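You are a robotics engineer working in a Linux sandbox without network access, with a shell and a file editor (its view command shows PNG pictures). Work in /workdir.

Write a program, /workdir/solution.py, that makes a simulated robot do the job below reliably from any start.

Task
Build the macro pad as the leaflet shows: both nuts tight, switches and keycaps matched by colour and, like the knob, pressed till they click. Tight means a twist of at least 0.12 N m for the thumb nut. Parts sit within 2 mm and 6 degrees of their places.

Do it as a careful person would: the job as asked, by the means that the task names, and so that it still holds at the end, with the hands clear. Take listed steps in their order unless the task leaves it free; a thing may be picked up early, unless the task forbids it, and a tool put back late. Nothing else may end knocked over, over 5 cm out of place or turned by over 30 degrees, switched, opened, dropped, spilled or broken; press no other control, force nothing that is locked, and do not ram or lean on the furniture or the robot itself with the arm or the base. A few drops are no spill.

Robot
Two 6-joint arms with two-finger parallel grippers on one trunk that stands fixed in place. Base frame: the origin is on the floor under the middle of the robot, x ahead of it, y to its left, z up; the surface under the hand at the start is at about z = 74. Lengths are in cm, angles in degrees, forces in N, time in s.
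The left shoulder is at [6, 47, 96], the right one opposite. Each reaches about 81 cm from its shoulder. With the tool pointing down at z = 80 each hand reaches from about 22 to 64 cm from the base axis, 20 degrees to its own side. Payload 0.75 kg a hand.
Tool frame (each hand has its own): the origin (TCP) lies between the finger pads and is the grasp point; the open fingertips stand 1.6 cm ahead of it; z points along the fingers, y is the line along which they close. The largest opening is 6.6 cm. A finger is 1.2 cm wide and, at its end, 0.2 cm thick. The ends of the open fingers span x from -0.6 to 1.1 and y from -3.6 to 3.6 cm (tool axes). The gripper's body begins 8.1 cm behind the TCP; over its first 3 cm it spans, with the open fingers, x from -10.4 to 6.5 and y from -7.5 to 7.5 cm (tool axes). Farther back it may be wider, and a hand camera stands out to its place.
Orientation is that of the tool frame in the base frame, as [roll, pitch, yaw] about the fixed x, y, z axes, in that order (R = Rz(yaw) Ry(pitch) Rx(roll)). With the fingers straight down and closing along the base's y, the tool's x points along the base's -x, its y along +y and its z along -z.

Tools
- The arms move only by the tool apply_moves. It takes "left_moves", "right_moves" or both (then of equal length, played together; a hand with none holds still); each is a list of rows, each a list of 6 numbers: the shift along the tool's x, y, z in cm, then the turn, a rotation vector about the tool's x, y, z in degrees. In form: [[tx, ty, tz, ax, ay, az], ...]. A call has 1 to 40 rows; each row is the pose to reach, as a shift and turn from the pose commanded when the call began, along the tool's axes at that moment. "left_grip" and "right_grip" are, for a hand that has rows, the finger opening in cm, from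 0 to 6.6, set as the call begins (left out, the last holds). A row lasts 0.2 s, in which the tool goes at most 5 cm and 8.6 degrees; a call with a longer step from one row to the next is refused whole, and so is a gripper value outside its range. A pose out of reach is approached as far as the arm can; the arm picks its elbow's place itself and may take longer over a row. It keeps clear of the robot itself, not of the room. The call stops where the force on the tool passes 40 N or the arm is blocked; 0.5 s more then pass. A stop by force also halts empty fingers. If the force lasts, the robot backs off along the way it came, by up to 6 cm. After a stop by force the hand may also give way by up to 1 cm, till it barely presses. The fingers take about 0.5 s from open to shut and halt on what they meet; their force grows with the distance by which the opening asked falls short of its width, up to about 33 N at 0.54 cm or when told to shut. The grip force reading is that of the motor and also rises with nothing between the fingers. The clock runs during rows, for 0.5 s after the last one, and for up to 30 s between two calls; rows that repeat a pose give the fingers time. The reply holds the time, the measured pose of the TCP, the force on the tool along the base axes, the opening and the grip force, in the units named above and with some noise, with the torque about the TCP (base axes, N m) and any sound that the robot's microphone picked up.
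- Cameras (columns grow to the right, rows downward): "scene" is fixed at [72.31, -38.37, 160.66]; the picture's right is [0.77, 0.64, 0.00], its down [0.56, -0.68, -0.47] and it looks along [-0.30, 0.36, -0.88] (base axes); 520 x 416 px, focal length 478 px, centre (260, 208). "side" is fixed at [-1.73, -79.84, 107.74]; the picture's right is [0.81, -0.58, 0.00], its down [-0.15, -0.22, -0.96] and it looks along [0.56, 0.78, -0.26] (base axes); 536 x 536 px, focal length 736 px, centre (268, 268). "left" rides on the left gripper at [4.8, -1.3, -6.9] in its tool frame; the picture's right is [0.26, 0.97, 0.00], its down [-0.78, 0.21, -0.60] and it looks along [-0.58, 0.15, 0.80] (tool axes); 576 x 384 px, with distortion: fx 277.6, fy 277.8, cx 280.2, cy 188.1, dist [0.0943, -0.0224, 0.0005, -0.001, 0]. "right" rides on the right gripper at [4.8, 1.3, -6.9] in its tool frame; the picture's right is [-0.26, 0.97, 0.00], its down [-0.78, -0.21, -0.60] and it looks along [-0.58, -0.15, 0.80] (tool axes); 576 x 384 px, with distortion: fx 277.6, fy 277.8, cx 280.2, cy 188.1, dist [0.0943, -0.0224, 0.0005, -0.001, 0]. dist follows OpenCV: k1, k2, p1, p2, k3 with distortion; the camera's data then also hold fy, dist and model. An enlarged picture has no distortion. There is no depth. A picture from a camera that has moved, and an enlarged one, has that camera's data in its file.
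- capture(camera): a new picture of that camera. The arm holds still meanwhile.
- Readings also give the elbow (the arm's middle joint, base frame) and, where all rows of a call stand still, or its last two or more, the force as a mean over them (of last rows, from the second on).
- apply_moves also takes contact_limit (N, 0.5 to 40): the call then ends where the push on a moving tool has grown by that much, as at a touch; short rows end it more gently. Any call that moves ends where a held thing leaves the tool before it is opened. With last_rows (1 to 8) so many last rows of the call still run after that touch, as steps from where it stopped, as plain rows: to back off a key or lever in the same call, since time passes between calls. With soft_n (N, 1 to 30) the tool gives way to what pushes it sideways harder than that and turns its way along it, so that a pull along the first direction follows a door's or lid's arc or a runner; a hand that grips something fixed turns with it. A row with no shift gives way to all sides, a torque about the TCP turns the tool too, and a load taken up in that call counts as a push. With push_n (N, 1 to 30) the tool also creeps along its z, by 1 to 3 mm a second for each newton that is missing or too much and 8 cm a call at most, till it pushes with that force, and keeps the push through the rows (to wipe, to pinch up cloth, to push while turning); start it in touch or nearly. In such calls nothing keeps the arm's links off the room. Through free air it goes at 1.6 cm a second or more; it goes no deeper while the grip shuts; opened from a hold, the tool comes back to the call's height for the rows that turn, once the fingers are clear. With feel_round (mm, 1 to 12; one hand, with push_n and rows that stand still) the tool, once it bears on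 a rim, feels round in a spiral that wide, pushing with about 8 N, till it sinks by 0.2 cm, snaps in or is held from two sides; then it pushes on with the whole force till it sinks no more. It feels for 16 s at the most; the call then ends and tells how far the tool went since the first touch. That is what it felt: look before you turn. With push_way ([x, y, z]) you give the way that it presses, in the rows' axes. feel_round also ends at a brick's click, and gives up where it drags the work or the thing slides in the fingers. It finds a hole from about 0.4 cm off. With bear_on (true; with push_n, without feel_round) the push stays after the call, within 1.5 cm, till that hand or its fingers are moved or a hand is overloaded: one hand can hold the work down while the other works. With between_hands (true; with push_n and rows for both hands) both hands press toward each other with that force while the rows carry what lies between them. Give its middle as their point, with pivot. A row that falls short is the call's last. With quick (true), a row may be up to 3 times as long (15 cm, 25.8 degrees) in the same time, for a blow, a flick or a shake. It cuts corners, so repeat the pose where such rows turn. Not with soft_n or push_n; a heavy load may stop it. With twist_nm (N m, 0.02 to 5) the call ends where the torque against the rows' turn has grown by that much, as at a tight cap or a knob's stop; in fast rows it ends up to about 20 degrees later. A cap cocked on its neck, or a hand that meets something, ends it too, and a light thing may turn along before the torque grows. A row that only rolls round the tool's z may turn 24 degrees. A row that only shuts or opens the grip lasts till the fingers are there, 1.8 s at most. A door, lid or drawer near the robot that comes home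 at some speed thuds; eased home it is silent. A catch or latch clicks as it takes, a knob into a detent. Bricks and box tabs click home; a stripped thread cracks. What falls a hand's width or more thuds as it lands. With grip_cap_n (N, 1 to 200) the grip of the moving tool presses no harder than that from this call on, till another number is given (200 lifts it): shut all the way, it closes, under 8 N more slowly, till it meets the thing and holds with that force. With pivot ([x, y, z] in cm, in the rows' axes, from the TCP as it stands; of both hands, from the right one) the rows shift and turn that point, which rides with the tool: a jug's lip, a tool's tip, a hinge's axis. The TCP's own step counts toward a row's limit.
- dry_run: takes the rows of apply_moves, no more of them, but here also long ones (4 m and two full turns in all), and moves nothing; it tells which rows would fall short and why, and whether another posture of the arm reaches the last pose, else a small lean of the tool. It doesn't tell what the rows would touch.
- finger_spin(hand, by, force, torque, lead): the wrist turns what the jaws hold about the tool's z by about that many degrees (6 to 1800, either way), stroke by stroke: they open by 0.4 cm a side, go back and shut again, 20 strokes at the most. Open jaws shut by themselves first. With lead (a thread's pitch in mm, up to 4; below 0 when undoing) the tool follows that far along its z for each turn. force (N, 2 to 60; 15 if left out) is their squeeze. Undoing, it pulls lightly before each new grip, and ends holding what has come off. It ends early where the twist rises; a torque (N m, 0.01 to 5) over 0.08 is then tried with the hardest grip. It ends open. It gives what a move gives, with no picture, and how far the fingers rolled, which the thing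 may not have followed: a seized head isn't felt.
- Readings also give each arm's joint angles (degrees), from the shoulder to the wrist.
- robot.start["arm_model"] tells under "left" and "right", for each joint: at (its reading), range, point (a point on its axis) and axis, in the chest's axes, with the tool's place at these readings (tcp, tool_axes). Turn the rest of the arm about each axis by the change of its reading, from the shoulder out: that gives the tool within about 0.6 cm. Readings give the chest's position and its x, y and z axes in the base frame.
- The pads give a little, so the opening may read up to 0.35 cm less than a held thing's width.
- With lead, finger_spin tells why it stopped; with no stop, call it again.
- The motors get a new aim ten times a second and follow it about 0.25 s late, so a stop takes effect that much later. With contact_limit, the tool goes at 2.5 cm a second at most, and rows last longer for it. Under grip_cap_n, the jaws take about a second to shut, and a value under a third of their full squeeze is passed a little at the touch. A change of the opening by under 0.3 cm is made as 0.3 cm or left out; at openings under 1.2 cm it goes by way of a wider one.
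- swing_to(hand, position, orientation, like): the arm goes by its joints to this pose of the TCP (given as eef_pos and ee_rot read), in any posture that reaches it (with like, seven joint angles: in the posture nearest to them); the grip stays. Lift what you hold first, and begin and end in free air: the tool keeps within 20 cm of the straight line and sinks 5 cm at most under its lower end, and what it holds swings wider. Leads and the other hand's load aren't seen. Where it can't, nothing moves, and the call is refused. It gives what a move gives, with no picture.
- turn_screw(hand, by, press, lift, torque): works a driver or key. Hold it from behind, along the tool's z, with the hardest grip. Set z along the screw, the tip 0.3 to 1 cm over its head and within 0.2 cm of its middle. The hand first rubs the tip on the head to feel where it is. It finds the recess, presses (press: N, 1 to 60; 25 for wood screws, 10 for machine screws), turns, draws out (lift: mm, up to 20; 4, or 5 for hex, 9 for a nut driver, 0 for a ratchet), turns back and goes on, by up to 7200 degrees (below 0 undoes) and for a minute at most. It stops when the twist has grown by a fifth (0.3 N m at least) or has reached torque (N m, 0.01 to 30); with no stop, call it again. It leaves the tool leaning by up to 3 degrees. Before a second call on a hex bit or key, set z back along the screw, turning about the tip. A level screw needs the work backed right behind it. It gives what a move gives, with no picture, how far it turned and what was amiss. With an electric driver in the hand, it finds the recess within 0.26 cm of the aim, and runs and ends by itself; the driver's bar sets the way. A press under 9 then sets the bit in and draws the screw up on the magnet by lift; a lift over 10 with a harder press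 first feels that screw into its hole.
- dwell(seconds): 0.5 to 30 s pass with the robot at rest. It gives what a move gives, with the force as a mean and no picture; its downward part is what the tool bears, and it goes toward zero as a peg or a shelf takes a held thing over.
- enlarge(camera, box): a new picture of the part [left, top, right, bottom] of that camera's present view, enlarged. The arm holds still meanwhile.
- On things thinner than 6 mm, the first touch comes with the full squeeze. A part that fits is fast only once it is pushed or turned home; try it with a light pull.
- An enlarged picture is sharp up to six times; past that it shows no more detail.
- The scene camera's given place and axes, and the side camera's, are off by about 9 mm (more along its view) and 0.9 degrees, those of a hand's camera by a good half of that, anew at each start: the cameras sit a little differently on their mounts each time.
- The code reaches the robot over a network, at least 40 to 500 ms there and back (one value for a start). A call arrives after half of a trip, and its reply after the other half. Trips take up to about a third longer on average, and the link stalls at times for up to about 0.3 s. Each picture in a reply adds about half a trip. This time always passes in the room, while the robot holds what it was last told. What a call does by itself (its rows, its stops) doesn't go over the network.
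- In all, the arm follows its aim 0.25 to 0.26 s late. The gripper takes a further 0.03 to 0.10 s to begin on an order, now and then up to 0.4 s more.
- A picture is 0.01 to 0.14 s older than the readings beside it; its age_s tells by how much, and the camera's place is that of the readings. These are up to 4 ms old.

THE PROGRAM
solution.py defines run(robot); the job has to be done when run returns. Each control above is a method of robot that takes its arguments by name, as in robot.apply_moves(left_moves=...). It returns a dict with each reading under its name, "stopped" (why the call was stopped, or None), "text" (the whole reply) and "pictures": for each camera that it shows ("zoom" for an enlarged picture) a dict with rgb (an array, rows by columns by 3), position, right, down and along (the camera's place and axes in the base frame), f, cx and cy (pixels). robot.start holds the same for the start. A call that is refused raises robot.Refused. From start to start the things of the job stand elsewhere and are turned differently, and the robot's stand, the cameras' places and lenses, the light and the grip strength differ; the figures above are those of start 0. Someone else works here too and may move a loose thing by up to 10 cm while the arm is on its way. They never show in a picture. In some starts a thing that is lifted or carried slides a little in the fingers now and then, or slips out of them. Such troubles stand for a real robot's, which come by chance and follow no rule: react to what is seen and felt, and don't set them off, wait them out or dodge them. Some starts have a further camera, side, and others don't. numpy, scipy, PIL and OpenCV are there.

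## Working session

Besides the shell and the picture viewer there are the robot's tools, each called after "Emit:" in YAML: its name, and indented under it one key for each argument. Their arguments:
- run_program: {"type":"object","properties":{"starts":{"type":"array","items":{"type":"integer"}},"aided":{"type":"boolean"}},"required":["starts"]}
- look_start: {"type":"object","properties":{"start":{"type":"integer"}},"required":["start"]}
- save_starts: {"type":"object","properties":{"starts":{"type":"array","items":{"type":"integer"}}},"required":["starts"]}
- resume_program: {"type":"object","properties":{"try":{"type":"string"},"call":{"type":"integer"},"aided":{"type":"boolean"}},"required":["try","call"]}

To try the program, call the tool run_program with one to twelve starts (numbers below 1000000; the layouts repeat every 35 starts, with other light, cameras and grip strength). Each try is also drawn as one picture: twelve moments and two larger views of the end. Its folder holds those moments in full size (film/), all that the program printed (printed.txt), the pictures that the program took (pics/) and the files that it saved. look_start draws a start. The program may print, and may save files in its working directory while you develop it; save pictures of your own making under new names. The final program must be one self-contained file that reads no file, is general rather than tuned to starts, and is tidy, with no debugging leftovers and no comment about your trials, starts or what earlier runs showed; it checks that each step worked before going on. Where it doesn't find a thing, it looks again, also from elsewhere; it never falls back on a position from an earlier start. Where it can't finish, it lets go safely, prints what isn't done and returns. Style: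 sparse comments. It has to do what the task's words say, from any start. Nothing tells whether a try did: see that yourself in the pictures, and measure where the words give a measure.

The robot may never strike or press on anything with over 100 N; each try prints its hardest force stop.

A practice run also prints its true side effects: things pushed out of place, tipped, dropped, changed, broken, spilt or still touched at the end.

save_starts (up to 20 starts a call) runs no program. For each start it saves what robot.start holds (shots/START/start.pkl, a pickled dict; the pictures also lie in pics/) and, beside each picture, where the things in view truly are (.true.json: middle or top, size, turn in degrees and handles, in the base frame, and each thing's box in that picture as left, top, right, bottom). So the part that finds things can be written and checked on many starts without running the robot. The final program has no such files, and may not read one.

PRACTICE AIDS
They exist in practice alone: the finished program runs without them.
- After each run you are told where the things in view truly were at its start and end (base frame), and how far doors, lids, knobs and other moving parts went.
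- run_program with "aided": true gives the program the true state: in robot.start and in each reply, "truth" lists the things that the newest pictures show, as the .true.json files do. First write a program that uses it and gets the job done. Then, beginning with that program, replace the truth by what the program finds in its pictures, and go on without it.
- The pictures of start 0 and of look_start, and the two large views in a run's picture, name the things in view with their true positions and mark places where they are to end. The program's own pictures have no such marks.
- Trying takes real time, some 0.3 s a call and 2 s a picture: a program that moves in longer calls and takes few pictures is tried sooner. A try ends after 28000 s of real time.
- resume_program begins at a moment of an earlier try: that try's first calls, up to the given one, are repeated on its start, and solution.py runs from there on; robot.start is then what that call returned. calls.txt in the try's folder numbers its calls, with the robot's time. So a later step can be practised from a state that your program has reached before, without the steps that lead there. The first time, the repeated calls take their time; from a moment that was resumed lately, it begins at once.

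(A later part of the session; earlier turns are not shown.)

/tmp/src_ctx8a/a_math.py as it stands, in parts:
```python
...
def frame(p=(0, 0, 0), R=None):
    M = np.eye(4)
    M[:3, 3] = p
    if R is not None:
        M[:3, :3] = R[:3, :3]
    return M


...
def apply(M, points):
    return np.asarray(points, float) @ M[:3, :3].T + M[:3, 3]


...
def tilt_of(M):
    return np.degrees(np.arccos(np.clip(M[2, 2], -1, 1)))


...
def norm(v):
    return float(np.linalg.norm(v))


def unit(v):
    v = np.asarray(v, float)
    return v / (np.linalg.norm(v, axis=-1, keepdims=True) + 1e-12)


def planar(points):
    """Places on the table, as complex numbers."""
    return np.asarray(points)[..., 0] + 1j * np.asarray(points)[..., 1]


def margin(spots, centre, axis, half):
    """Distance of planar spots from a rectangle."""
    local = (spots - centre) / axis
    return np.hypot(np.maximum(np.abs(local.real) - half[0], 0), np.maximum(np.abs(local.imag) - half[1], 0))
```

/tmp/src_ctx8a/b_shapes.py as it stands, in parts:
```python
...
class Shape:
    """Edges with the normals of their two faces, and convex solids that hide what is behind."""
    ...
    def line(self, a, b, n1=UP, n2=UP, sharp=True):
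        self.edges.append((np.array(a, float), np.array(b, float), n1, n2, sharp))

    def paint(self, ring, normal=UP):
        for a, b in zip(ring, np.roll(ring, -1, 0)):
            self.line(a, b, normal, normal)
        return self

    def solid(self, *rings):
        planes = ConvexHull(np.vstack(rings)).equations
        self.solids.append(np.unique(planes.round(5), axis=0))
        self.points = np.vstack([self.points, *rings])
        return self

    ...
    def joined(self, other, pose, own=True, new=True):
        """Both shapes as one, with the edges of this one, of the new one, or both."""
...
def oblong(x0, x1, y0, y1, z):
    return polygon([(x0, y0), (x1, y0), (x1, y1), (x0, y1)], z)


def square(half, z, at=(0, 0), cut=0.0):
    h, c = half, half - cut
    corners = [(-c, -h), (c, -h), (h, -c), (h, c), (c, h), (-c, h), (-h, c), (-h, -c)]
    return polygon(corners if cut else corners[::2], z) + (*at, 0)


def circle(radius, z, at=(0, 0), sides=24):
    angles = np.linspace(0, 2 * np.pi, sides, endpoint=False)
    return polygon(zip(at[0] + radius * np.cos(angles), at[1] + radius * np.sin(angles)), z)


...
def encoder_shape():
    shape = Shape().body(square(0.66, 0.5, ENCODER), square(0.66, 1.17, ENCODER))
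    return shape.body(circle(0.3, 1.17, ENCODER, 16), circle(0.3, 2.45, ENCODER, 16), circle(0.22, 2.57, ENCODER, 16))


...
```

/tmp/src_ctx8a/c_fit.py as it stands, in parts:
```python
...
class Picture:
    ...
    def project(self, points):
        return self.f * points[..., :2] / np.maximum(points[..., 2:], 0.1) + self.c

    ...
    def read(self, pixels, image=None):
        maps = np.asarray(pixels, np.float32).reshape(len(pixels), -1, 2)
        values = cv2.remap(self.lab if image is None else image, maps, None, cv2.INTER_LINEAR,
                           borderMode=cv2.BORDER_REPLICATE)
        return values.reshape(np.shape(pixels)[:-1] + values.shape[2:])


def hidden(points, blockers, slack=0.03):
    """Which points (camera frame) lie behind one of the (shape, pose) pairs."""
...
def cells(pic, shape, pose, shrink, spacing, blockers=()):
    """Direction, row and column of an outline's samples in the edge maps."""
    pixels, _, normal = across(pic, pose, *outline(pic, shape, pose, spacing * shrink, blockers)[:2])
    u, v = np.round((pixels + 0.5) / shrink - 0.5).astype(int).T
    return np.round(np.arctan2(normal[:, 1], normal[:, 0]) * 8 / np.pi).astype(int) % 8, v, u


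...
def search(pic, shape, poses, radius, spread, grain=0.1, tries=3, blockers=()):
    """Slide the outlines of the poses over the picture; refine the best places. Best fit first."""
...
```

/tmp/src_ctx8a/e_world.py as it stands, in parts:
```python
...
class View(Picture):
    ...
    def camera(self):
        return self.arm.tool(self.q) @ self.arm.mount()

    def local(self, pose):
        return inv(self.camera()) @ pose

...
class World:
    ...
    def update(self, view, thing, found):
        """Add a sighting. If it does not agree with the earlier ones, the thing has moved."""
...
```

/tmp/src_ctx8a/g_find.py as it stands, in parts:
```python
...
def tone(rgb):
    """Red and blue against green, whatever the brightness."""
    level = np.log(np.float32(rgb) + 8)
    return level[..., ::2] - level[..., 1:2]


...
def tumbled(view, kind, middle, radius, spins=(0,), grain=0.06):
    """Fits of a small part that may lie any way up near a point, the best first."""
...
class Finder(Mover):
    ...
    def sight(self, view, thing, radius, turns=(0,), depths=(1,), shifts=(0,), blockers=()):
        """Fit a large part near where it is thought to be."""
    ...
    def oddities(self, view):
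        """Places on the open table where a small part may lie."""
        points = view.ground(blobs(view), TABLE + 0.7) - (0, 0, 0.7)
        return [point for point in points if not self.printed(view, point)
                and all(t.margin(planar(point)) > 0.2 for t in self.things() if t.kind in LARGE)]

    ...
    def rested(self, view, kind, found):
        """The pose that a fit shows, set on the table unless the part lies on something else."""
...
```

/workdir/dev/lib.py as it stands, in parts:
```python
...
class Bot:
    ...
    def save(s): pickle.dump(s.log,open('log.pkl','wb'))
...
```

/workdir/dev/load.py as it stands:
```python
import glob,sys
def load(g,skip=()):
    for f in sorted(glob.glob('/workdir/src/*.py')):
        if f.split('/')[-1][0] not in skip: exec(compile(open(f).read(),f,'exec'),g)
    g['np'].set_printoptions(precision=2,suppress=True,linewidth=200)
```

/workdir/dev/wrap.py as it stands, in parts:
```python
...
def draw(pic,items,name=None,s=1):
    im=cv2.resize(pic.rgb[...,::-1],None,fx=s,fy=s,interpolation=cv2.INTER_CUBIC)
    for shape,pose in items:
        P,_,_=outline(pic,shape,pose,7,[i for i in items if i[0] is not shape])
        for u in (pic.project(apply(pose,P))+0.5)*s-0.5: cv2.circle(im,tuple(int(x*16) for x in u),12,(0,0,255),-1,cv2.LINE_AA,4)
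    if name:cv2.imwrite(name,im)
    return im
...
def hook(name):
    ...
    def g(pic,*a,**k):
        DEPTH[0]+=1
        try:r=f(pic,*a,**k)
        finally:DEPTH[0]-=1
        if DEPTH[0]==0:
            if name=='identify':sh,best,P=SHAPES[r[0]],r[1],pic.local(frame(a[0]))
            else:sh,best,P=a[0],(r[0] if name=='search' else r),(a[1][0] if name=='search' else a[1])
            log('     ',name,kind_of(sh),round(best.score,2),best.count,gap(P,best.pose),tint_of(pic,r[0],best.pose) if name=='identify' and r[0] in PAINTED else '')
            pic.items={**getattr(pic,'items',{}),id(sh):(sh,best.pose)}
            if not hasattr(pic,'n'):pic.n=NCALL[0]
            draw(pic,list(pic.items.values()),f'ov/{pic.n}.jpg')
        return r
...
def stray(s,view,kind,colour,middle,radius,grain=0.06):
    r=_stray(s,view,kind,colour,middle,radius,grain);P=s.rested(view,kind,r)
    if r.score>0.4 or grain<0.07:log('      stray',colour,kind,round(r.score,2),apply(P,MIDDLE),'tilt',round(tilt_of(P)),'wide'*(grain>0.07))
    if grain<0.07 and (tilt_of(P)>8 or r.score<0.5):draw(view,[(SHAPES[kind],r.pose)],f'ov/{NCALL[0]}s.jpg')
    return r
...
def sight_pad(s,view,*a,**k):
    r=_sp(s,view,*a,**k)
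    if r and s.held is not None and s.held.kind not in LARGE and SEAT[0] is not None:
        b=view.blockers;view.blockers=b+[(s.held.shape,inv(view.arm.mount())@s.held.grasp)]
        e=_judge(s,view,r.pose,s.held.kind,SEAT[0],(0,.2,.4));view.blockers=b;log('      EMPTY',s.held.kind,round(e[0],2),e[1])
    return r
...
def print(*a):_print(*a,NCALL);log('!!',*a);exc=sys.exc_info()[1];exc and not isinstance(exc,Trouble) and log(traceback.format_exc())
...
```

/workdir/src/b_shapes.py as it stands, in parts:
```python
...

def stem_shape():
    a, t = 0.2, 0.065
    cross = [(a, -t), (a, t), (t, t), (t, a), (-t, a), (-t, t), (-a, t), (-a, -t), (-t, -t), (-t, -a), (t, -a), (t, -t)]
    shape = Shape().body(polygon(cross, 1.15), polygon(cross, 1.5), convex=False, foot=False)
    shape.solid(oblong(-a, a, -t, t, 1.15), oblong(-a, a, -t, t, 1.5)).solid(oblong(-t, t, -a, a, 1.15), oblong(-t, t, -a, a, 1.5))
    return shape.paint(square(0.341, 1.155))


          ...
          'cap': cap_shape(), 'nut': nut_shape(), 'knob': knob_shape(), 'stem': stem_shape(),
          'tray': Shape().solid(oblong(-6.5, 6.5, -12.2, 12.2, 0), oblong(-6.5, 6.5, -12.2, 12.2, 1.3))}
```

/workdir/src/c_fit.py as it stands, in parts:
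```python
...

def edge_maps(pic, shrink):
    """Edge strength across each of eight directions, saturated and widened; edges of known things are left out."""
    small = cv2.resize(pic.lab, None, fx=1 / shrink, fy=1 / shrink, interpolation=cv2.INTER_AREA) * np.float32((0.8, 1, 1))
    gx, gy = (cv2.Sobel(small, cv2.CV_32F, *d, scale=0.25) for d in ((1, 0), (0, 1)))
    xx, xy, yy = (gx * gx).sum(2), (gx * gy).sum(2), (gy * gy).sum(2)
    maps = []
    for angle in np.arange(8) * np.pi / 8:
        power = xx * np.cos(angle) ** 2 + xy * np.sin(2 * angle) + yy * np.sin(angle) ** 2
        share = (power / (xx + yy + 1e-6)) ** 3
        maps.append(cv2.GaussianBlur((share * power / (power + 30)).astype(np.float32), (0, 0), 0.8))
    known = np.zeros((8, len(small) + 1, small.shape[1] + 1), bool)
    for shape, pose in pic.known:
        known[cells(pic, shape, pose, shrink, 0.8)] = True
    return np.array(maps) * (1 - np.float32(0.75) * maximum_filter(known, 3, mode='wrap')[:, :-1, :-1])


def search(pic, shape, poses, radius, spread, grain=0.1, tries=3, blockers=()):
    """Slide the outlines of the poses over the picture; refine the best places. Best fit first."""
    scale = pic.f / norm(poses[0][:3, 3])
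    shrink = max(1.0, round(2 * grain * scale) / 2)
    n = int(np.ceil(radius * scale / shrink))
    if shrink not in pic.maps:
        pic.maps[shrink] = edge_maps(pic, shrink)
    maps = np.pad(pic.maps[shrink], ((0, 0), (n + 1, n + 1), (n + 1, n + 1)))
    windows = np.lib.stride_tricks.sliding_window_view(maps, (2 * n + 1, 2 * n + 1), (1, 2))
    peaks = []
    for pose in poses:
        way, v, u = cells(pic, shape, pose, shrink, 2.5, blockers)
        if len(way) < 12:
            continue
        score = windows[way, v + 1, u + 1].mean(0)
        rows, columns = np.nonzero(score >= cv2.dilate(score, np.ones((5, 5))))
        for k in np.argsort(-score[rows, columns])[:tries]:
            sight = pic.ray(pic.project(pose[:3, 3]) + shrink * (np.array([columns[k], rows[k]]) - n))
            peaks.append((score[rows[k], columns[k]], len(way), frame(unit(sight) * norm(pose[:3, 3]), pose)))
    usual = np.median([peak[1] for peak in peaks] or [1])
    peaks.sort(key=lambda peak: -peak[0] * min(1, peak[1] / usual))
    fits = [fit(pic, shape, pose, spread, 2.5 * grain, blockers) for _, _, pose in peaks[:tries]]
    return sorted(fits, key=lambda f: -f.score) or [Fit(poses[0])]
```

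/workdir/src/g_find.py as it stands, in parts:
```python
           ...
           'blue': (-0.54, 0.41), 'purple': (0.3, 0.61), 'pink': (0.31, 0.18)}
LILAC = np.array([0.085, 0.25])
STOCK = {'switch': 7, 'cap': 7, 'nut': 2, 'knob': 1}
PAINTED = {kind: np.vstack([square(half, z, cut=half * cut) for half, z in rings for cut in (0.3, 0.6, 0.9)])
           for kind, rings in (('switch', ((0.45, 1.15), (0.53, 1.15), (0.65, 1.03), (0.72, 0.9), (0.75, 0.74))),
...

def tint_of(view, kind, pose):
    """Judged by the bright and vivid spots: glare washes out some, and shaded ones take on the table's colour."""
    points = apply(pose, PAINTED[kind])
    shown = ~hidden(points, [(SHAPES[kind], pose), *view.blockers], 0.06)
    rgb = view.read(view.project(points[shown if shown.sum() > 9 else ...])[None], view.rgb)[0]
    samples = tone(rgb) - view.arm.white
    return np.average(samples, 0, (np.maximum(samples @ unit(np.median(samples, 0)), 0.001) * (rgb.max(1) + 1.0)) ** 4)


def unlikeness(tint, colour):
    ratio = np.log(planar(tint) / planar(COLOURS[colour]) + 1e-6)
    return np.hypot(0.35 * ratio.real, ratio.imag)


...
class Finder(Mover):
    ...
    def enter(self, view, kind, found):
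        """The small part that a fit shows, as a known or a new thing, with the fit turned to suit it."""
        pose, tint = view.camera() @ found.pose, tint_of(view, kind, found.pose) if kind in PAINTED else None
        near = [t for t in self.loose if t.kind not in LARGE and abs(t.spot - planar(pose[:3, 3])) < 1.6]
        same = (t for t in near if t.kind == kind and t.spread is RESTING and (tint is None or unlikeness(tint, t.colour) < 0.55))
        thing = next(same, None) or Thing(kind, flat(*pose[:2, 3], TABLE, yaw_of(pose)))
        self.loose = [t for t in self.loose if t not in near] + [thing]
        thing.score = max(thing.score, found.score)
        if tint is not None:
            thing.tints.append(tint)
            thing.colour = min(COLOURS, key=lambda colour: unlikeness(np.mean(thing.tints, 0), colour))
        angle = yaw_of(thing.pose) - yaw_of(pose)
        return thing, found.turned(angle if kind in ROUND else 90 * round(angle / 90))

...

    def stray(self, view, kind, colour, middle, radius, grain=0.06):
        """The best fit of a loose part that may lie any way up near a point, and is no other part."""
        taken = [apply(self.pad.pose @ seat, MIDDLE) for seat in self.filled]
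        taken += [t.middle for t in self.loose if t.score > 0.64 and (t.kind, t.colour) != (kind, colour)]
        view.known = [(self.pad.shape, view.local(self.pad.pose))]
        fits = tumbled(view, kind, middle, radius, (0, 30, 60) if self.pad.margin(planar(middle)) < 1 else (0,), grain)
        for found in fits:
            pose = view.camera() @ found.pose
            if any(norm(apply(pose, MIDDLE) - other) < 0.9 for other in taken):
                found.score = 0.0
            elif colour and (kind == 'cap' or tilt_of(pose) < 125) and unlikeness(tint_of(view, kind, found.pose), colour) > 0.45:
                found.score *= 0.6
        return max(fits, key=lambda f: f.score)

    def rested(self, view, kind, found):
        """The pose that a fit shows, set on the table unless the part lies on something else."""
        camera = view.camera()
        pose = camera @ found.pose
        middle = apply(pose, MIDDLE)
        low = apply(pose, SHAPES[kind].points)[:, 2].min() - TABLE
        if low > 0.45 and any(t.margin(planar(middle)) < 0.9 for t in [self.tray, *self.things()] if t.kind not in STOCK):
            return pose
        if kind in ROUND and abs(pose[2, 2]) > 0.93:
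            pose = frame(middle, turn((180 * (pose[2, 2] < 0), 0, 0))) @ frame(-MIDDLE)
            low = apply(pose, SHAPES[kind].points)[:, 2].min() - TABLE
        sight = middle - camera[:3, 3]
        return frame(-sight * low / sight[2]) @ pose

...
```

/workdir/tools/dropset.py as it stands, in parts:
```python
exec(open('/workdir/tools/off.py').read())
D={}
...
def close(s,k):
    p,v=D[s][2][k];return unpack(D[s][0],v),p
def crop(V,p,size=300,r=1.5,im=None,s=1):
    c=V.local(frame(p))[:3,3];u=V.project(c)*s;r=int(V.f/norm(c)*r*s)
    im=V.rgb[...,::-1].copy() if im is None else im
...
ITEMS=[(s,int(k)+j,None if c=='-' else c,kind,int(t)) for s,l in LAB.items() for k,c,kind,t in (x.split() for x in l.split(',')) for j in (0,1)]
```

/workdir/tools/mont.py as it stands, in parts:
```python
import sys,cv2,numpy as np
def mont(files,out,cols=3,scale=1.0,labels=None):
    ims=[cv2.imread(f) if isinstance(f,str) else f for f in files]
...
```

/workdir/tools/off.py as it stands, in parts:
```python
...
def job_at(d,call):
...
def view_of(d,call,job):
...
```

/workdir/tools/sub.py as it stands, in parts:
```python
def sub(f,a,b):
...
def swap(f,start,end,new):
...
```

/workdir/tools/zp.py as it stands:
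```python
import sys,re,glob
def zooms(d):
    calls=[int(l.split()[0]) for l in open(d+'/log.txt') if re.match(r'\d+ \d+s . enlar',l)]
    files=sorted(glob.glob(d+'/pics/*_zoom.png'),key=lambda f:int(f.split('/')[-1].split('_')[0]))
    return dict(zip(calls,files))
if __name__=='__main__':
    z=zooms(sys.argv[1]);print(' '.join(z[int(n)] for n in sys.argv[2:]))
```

View /workdir/view/a.png

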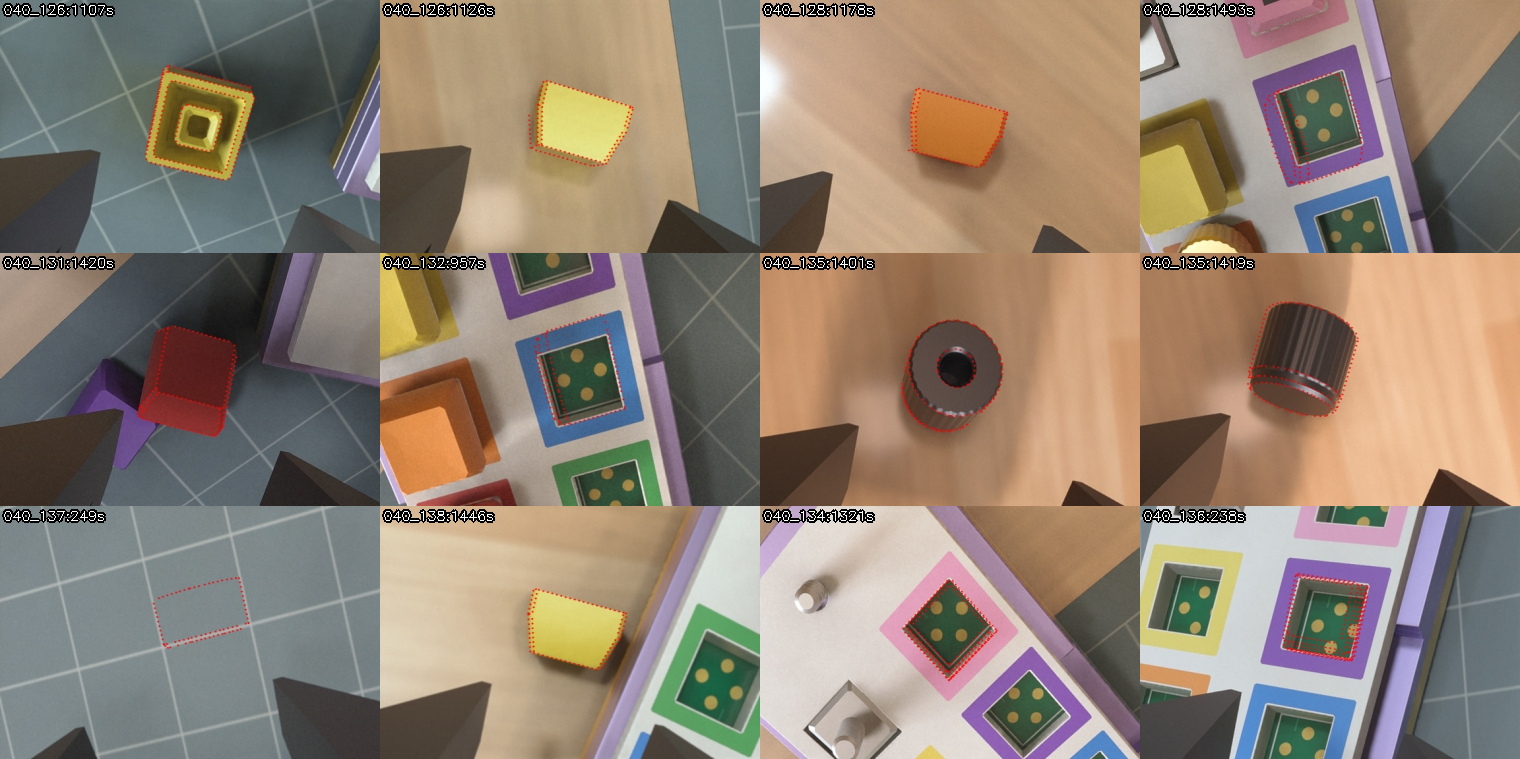

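```bash
cd /workdir && cat > /tmp/t2.py <<'E'
exec(open('/workdir/tools/dropset.py').read())
ims=[]
for s,k,c,kind,t in ITEMS:
    if kind=='switch' and t or kind in ROUND and t:
        V,p=close(s,k);ims.append(crop(V,p,190))
ims+=[ims[0]*0]*(-len(ims)%8)
cv2.imwrite('view/a.png',np.vstack([np.hstack(ims[k:k+8]) for k in range(0,len(ims),8)]))
E
python /tmp/t2.py; grep -B1 -A12 ">> hunt" runs/040_start136/log.txt | grep enlar | awk '{print $1}' | head -50 | tr '\n' ' '
```

```text
216 217 218 219 249 250 251 252 266 267 268 269 279 280 281 282 307 308 309 310 320 321 322 323 342 343 344 345 359 360 361 362 372 373 374 375 387 388 389 390 405 406 407 408 435 436 437 438 454 455 
```

View /workdir/view/a.png

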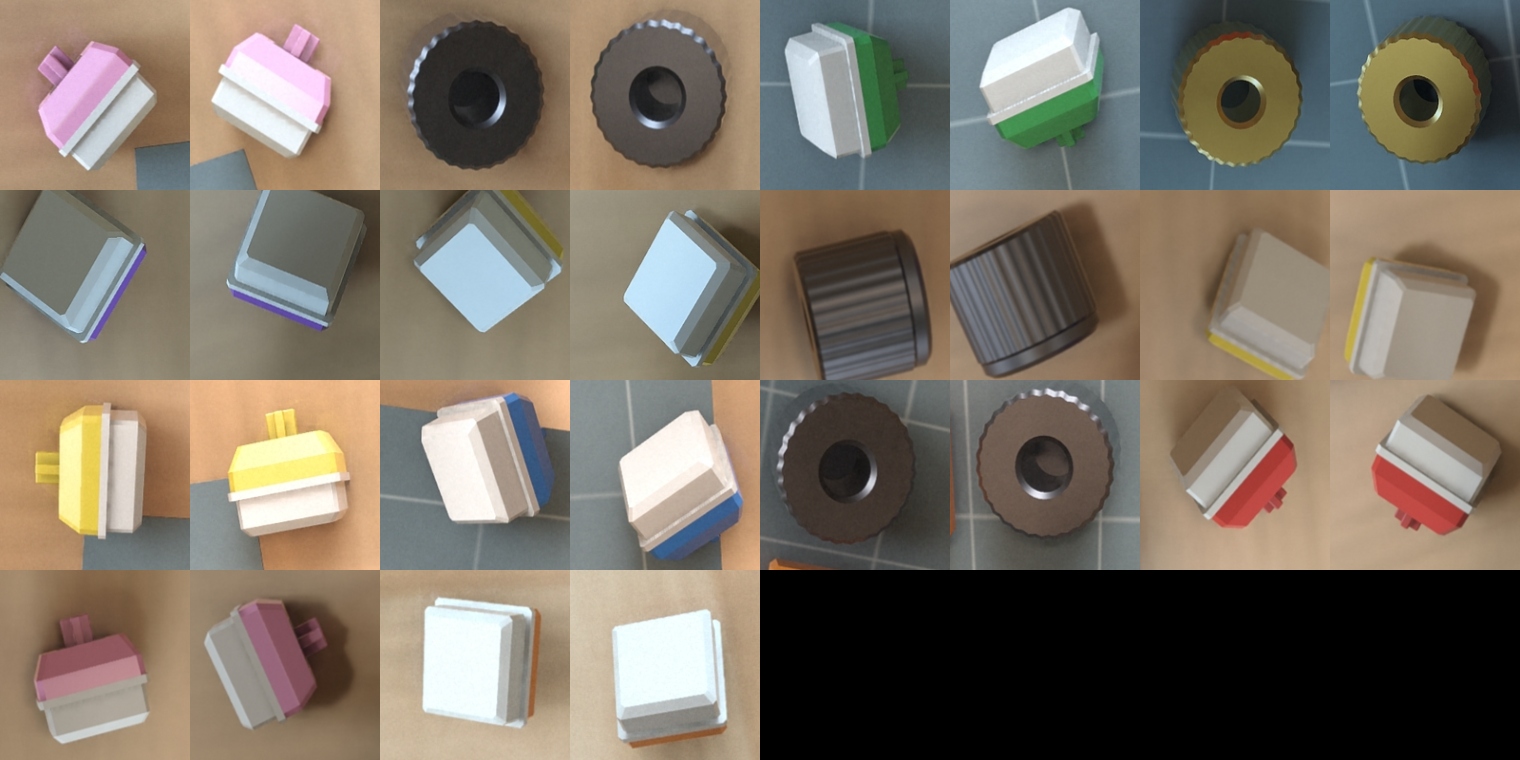

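```bash
cd /workdir && cat > tools/hunts.py <<'E'
import glob,re
def hunts(run='040'):
    out=[]
    for d in sorted(glob.glob(f'/workdir/runs/{run}_start*')):
        n=0;fresh=False;cur=None;last=[]
        for l in open(d+'/log.txt'):
            m=re.match(r'(\d+) \d+s ',l)
            if m:n=int(m[1])
            if l.startswith('!!') and ("multiply" in l or 'injected' in l):fresh=True
            if l.startswith('== STEP'):fresh=False
            if l.startswith('>> survey'):last=[]
            if m and 'enlar' in l:(last if cur is None else cur['views']).append(n)
            if l.startswith('>> hunt') and fresh:a=l.split();cur=dict(d=d,kind=a[2],colour=a[3] if a[3][0]!='[' else None,views=[],table=list(last));fresh=False
            if l.startswith('<< hunt') and cur:out.append(cur);cur=None
    return out
if __name__=='__main__':
    for k,h in enumerate(hunts()):print(k,h['d'][-3:],h['colour'],h['kind'],h['table'][:4],h['views'])
E
python tools/hunts.py; python tools/raw.py view/a.png 5 0.62 $(python - <<'E'
import sys;sys.path.insert(0,'/workdir/tools')
from hunts import hunts
print(' '.join(f"040_{h['d'][-3:]}:{h['views'][0]}" for h in hunts()))
E
)
```

```text
0 121 orange switch [340, 342] [344, 345, 346, 347, 349]
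1 121 pink switch [1252, 1254] [1256, 1257, 1258, 1259, 1261]
2 125 orange switch [386, 388] [390, 391, 392, 393, 395]
3 125 red switch [1206, 1208, 1210, 1212] [1214, 1215, 1216, 1217, 1219]
4 126 red switch [536, 538] [540, 541, 542, 543, 545]
5 126 None knob [1381, 1383, 1385, 1387] [1393, 1394, 1395, 1396, 1398]
6 128 orange cap [1165, 1167] [1169, 1170, 1171, 1172, 1175]
7 128 red cap [1382, 1384] [1386, 1387, 1388, 1389, 1391]
8 128 None knob [1484, 1486] [1488, 1489, 1490, 1491, 1493, 1495]
9 131 yellow switch [262, 264, 266, 268] [274, 275, 276, 277, 279]
10 131 pink switch [990, 992] [994, 995, 996, 997, 999]
11 131 red cap [1405, 1407, 1409, 1411] [1413, 1414, 1415, 1416, 1418]
12 132 None knob [948, 950] [952, 953, 954, 955, 957]
13 134 yellow switch [243, 245, 247, 249] [259, 260, 261, 262, 264, 266, 268, 270]
14 134 red switch [1312, 1314] [1316, 1317, 1318, 1319, 1321]
15 134 red cap [1697, 1699] [1701, 1702, 1703, 1704, 1706, 1708, 1710]
16 135 pink switch [472, 474] [476, 477, 478, 479, 481]
17 135 red cap [1020, 1022] [1024, 1025, 1026, 1027, 1029, 1031, 1033, 1035]
18 136 yellow switch [204, 206, 208, 210] [216, 217, 218, 219, 221]
19 136 red switch [714, 716] [718, 719, 720, 721, 723, 725, 727, 729]
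20 136 pink switch [1578, 1580] [1582, 1583, 1584, 1585, 1587]
21 137 None knob [958, 960] [962, 963, 964, 965, 967, 969, 971, 973]
22 138 pink switch [495, 497] [499, 500, 501, 502, 504]
23 138 yellow cap [1431, 1433, 1435, 1437] [1439, 1440, 1441, 1442, 1444]
24 138 orange cap [1606, 1608] [1610, 1611, 1612, 1613, 1615]
25 139 red switch [512, 514] [516, 517, 518, 519, 521]
```

View /workdir/view/a.png

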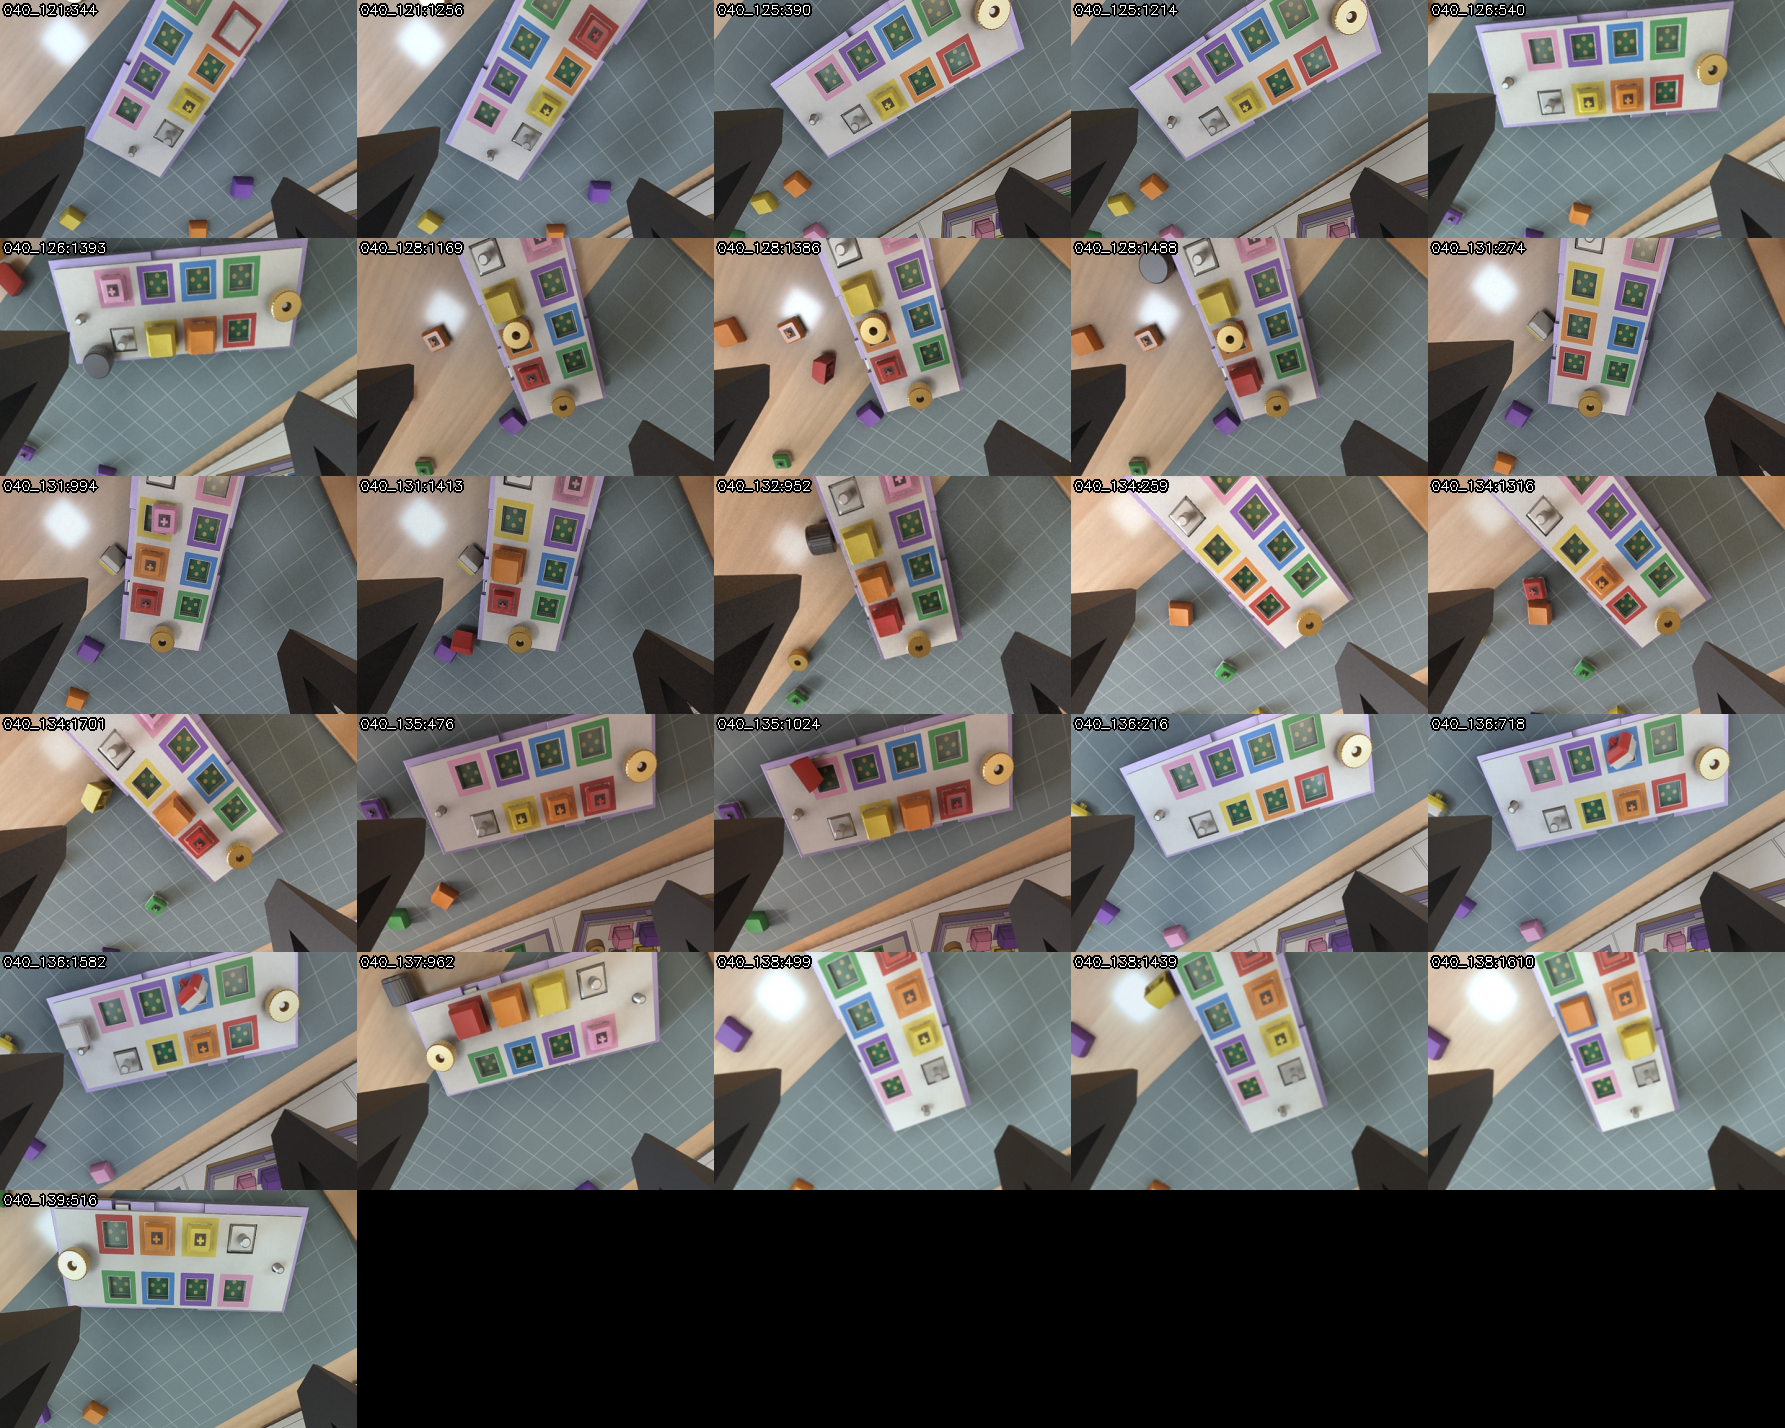

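```bash
cd /workdir && cat tools/sub.py && cat > /tmp/e1.py <<'E'
from sub import *
sub('b',"""def stem_shape():""","""def hollows_shape():
    \"\"\"The edges that show inside the plate's holes.\"\"\"
    shape = Shape()
    for at, half in [(at, 0.72) for at in SEATS.values()] + [(ENCODER, 0.82)]:
        top, foot = square(half, DECK, at), square(half, RIM, at)
        shape.paint(top).paint(foot).paint(square(half, RIM - 0.1, at))
        for a, b in zip(top, foot):
            shape.line(a, b)
    return shape


def stem_shape():""")
sub('b',"""          'tray': Shape().solid(oblong(-6.5, 6.5, -12.2, 12.2, 0), oblong(-6.5, 6.5, -12.2, 12.2, 1.3))}""",
"""          'tray': Shape().solid(oblong(-6.5, 6.5, -12.2, 12.2, 0), oblong(-6.5, 6.5, -12.2, 12.2, 1.3))}
BENEATH = hollows_shape().joined(SHAPES['case'], np.eye(4)).joined(encoder_shape(), frame(FLOOR * UP))""")
swap('c',"""    known = np.zeros((8, len(small)""","""def search(pic""","""    return np.array(maps) * (1 - np.float32(0.75) * known_edges(pic, shrink)[:, :len(small), :small.shape[1]])


""")
sub('c',"""def edge_maps(pic, shrink):""","""def known_edges(pic, shrink):
    known = np.zeros((8, *(pic.size[::-1] // shrink).astype(int) + 2), bool)
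    for shape, pose in pic.known:
        known[cells(pic, shape, pose, shrink, 0.8)] = True
    return maximum_filter(known, 3, mode='wrap')


def edge_maps(pic, shrink):""")
sub('g',"""LILAC = np.array([0.085, 0.25])""","""LILAC, BRASS = np.array([0.085, 0.25]), (0.2, -0.6)""")
swap('g',"""PAINTED = {kind""","""BORES =""","""SKINS = {kind: np.vstack([square(half, z, cut=half * cut) for half, z in rings for cut in (0.3, 0.6, 0.9)])
         for kind, rings in (('switch', ((0.45, 1.15), (0.53, 1.15), (0.65, 1.03), (0.72, 0.9), (0.75, 0.74))),
                             ('cap', ((0.3, 1.15), (0.55, 1.15), (0.76, 0.95), (0.82, 0.7), (0.82, 0.03), (0.34, 0.03))),
                             ('housing', ((0.2, 0), (0.45, 0), (0.7, 0.2), (0.7, 0.38))))}
SKINS.update({kind: np.vstack([circle(r, z) for r, z in ((0.6, 0.05), (radius, 0.3), (radius, 0.75), (0.6, top))])
              for kind, radius, top in (('nut', 0.89, 1.0), ('knob', 0.95, 1.55))})
""")
swap('g',"""def tint_of(""","""def unlikeness""","""def skin(view, kind, pose, points):
    \"\"\"The colours at those of a part's points that are in sight.\"\"\"
    points = apply(pose, points)
    shown = ~hidden(points, [(SHAPES[kind], pose), *view.blockers], 0.06)
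    return view.read(view.project(points)[None], view.rgb)[0], shown


def tint_of(view, kind, pose):
    \"\"\"Judged by the bright and vivid spots: glare washes out some, and shaded ones take on the table's colour.\"\"\"
    rgb, shown = skin(view, kind, pose, SKINS[kind])
    rgb = rgb[shown if shown.sum() > 9 else ...]
    samples = tone(rgb) - view.arm.white
    return np.average(samples, 0, (np.maximum(samples @ unit(np.median(samples, 0)), 0.001) * (rgb.max(1) + 1.0)) ** 4)


def likeness(view, kind, colour, pose):
    \"\"\"The share of a part's surface that has the colour it should have.\"\"\"
    votes = []
    for name, due in [(kind, BRASS if kind == 'nut' else COLOURS.get(colour))] + [('housing', None)] * (kind == 'switch'):
        rgb, shown = skin(view, kind, pose, SKINS[name])
        samples = planar(tone(rgb) - view.arm.white)[shown]
        ratio = samples / planar(due or (1, 0))
        votes += list(np.abs(samples) < 0.33 if due is None else (np.abs(ratio) > 0.3) & (np.abs(np.angle(ratio)) < 0.7))
    return np.mean(votes or [0])


""")
sub('g',"if kind in PAINTED else None","if kind not in ROUND else None")
swap('g',"""    def stray(self""","""    def rested(""","""    def stray(self, view, kind, colour, middle, radius, grain=0.06):
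        \"\"\"The best fit of a loose part that may lie any way up near a point, and is no other part.\"\"\"
        taken = [apply(self.pad.pose @ seat, MIDDLE) for seat in self.filled]
        taken += [t.middle for t in self.loose if t.score > 0.64 and (t.kind, t.colour) != (kind, colour)]
        if not view.known and self.pad.margin(planar(middle)) < radius + 2:
            base = fit(view, self.pad.shape, view.local(self.pad.pose), (0.2, 0.2, 0.2, 0.5, 0.5, 1), 0.35).pose
            view.known, view.maps = [(self.pad.shape.joined(BENEATH, np.eye(4)), base)], {}
        fits = tumbled(view, kind, middle, radius, (0, 30, 60) if self.pad.margin(planar(middle)) < 1 else (0,), grain)
        shrink = 0.05 * view.f / norm(fits[0].pose[:3, 3])
        known = known_edges(view, shrink)
        for found in fits:
            pose = view.camera() @ found.pose
            centre, explained = apply(pose, MIDDLE), known[cells(view, SHAPES[kind], found.pose, shrink, 1)]
            found.parts = (found.score, explained.sum() / (len(explained) + 1), likeness(view, kind, colour, found.pose))
            found.score *= min(1, 1.25 - explained.sum() / (len(explained) + 1), 0.45 + likeness(view, kind, colour, found.pose))
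            if any(norm(centre - other) < 0.9 for other in taken):
                found.score = 0.0
        return max(fits, key=lambda f: f.score)

""")
E
PYTHONPATH=tools python /tmp/e1.py; sed -i "s/and r\[0\] in PAINTED else/and r[0] not in ROUND else/" dev/wrap.py
cat > /tmp/t3.py <<'E'
exec(open('/workdir/tools/off.py').read())
from hunts import hunts
Finder.stray=_stray
H=hunts();ims=[]
for k in map(int,sys.argv[1:]):
    h=H[k];d=h['d'];job=job_at(d,h['views'][0]);t0=time.time()
    job.loose=[t for t in job.loose if (t.kind,t.colour)!=(h['kind'],h['colour'])]
    V=[view_of(d,c,job) for c in h['views'][:4]];job.sight_pad(V[0],2.0)
    places=[(v,p+.7*UP,.8) for v in [view_of(d,c,job) for c in h['table']] for p in job.oddities(v) if all(abs(t.spot-planar(p))>1 for t in job.loose if t.score>.64)]
    for v,x in zip(V[1:],(-5.2,0,5.2)):places+=[(v,p,2.3) for p in apply(job.pad.pose,[(x,-2,DECK+.7),(x,2,DECK+.7)])]
    L=sorted([(v,job.stray(v,h['kind'],h['colour'],p,r,.08)) for v,p,r in places],key=lambda l:-l[1].score)
    print(k,d[-3:],h['colour'],h['kind'],round(time.time()-t0),' | '.join(f"{f.score:.2f} {np.array(f.parts)} z{apply(v.camera()@f.pose,MIDDLE)[2]:.1f} t{tilt_of(v.camera()@f.pose):.0f}" for v,f in L[:3]),flush=True)
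    for v,f in L[:2]:
        u=v.project(apply(f.pose,MIDDLE));r=int(v.f/norm(f.pose[:3,3])*1.8);s=3
        im=cv2.resize(cv2.getRectSubPix(draw(v,[(SHAPES[h['kind']],f.pose)],s=s),(2*r*s,2*r*s),tuple(map(float,u*s))),(180,180),interpolation=cv2.INTER_AREA)
        cv2.putText(im,f"{k} {h['colour']} {h['kind']} {f.score:.2f}",(2,12),0,.4,(255,255,255),1);ims.append(im)
np.save(f'/tmp/h{sys.argv[1]}.npy',np.array(ims))
E
cat > /tmp/r3.sh <<'E'
python /tmp/t3.py $(seq 0 12) > /tmp/o1.txt 2>&1 & python /tmp/t3.py $(seq 13 25) > /tmp/o2.txt 2>&1; wait; cat /tmp/o1.txt /tmp/o2.txt | cut -c1-170
python -c "
import numpy as np,cv2
ims=list(np.load('/tmp/h0.npy'))+list(np.load('/tmp/h13.npy'));ims+=[ims[0]*0]*(-len(ims)%10)
cv2.imwrite('/workdir/view/a.png',np.vstack([np.hstack(ims[k:k+10]) for k in range(0,len(ims),10)]))"
E
OMP_NUM_THREADS=1 bash /tmp/r3.sh
```

```text
def sub(f,a,b):
    f={'a':'a_math','b':'b_shapes','c':'c_fit','d':'d_arm','e':'e_world','f':'f_move','g':'g_find','h':'h_handle','i':'i_build'}.get(f,f)
    f=f if '.' in f else f'/workdir/src/{f}.py'
    s=open(f).read();assert s.count(a)==1,(f,a[:60],s.count(a));open(f,'w').write(s.replace(a,b))
def swap(f,start,end,new):
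    f={'a':'a_math','b':'b_shapes','c':'c_fit','d':'d_arm','e':'e_world','f':'f_move','g':'g_find','h':'h_handle','i':'i_build'}.get(f,f)
    f=f if '.' in f else f'/workdir/src/{f}.py'
    s=open(f).read();assert s.count(start)==1,(f,start,s.count(start));a=s.index(start);b=s.index(end,a+1) if end else len(s);open(f,'w').write(s[:a]+new+s[b:])
0 121 orange switch 4 0.51 [0.51 0.   0.76] z78.3 t161 | 0.49 [0.59 0.42 0.85] z77.2 t170 | 0.46 [0.51 0.35 0.46] z76.0 t151
1 121 pink switch 4 0.50 [0.5  0.   0.73] z78.3 t159 | 0.46 [0.46 0.   0.67] z79.1 t163 | 0.40 [0.47 0.   0.41] z74.6 t168
2 125 orange switch 4 0.69 [0.69 0.   0.98] z74.9 t118 | 0.54 [0.54 0.   0.76] z78.7 t140 | 0.46 [0.48 0.26 0.53] z77.4 t150
3 125 red switch 6 0.66 [0.66 0.   0.74] z74.9 t118 | 0.61 [0.61 0.   0.99] z75.0 t100 | 0.54 [0.54 0.   0.76] z78.5 t160
4 126 red switch 6 0.50 [0.5 0.  0.7] z78.8 t157 | 0.47 [0.54 0.37 0.44] z75.5 t125 | 0.43 [0.43 0.   0.8 ] z74.6 t149
5 126 None knob 4 0.69 [0.69 0.   1.  ] z77.0 t1 | 0.49 [0.49 0.   1.  ] z74.5 t75 | 0.45 [0.45 0.   1.  ] z75.4 t113
6 128 orange cap 4 0.79 [0.79 0.   1.  ] z75.2 t105 | 0.40 [0.42 0.31 0.79] z77.0 t122 | 0.31 [0.66 0.7  0.02] z76.6 t24
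7 128 red cap 4 0.77 [0.77 0.   1.  ] z75.1 t106 | 0.30 [0.66 0.7  0.  ] z76.5 t26 | 0.30 [0.66 0.58 0.  ] z76.8 t77
8 128 None knob 3 0.70 [0.7  0.   0.74] z74.6 t5 | 0.52 [0.6  0.27 0.42] z76.2 t16 | 0.51 [0.51 0.03 1.  ] z76.1 t9
9 131 yellow switch 10 0.69 [0.69 0.   0.83] z75.0 t126 | 0.67 [0.67 0.03 0.89] z74.8 t125 | 0.61 [0.61 0.   0.78] z76.4 t151
10 131 pink switch 5 0.74 [0.74 0.11 1.  ] z76.9 t2 | 0.46 [0.46 0.   0.71] z77.2 t166 | 0.40 [0.52 0.47 0.41] z77.5 t169
11 131 red cap 5 0.81 [0.81 0.   1.  ] z75.2 t45 | 0.73 [0.73 0.   1.  ] z74.7 t46 | 0.73 [0.73 0.   1.  ] z74.8 t45
12 132 None knob 4 0.58 [0.58 0.16 1.  ] z74.8 t50 | 0.57 [0.57 0.14 0.98] z74.6 t36 | 0.42 [0.42 0.11 0.96] z76.8 t19
13 134 yellow switch 10 0.67 [0.67 0.   0.99] z74.9 t119 | 0.63 [0.63 0.   0.99] z74.7 t120 | 0.49 [0.49 0.   0.95] z75.4 t171
14 134 red switch 5 0.64 [0.64 0.   0.56] z74.8 t119 | 0.49 [0.68 0.44 0.27] z76.1 t151 | 0.45 [0.58 0.44 0.33] z75.9 t146
15 134 red cap 5 0.34 [0.75 0.   0.  ] z75.2 t106 | 0.31 [0.7  0.32 0.  ] z76.3 t6 | 0.27 [0.59 0.   0.  ] z74.9 t36
16 135 pink switch 6 0.69 [0.69 0.   0.89] z75.3 t140 | 0.65 [0.65 0.   0.96] z75.1 t140 | 0.52 [0.52 0.   0.73] z78.5 t160
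17 135 red cap 4 0.68 [0.68 0.15 0.79] z77.4 t104 | 0.32 [0.72 0.76 0.  ] z76.8 t4 | 0.25 [0.57 0.44 0.  ] z76.3 t165
18 136 yellow switch 7 0.69 [0.69 0.   0.96] z75.0 t119 | 0.67 [0.67 0.   0.96] z75.0 t119 | 0.53 [0.53 0.04 0.7 ] z78.8 t157
19 136 red switch 5 0.66 [0.66 0.16 1.  ] z77.0 t76 | 0.54 [0.54 0.02 0.73] z78.7 t142 | 0.52 [0.52 0.   0.84] z74.7 t157
20 136 pink switch 6 0.69 [0.69 0.12 0.89] z77.5 t180 | 0.62 [0.62 0.15 1.  ] z77.0 t85 | 0.61 [0.63 0.   0.52] z75.0 t118
21 137 None knob 4 0.54 [0.54 0.04 1.  ] z74.7 t115 | 0.40 [0.53 0.5  0.51] z76.7 t117 | 0.37 [0.37 0.   0.56] z74.4 t50
22 138 pink switch 4 0.56 [0.56 0.   0.98] z74.9 t99 | 0.53 [0.57 0.32 0.56] z76.7 t162 | 0.51 [0.51 0.   0.92] z74.9 t98
23 138 yellow cap 5 0.73 [0.73 0.   1.  ] z75.0 t106 | 0.70 [0.7 0.  1. ] z74.5 t96 | 0.55 [0.55 0.   0.9 ] z74.8 t33
24 138 orange cap 4 0.71 [0.71 0.1  0.99] z76.9 t1 | 0.41 [0.41 0.   0.74] z74.9 t85 | 0.34 [0.68 0.66 0.04] z76.9 t19
25 139 red switch 5 0.44 [0.47 0.24 0.48] z77.3 t138 | 0.42 [0.63 0.58 0.38] z75.7 t138 | 0.41 [0.62 0.59 0.43] z75.0 t148
```

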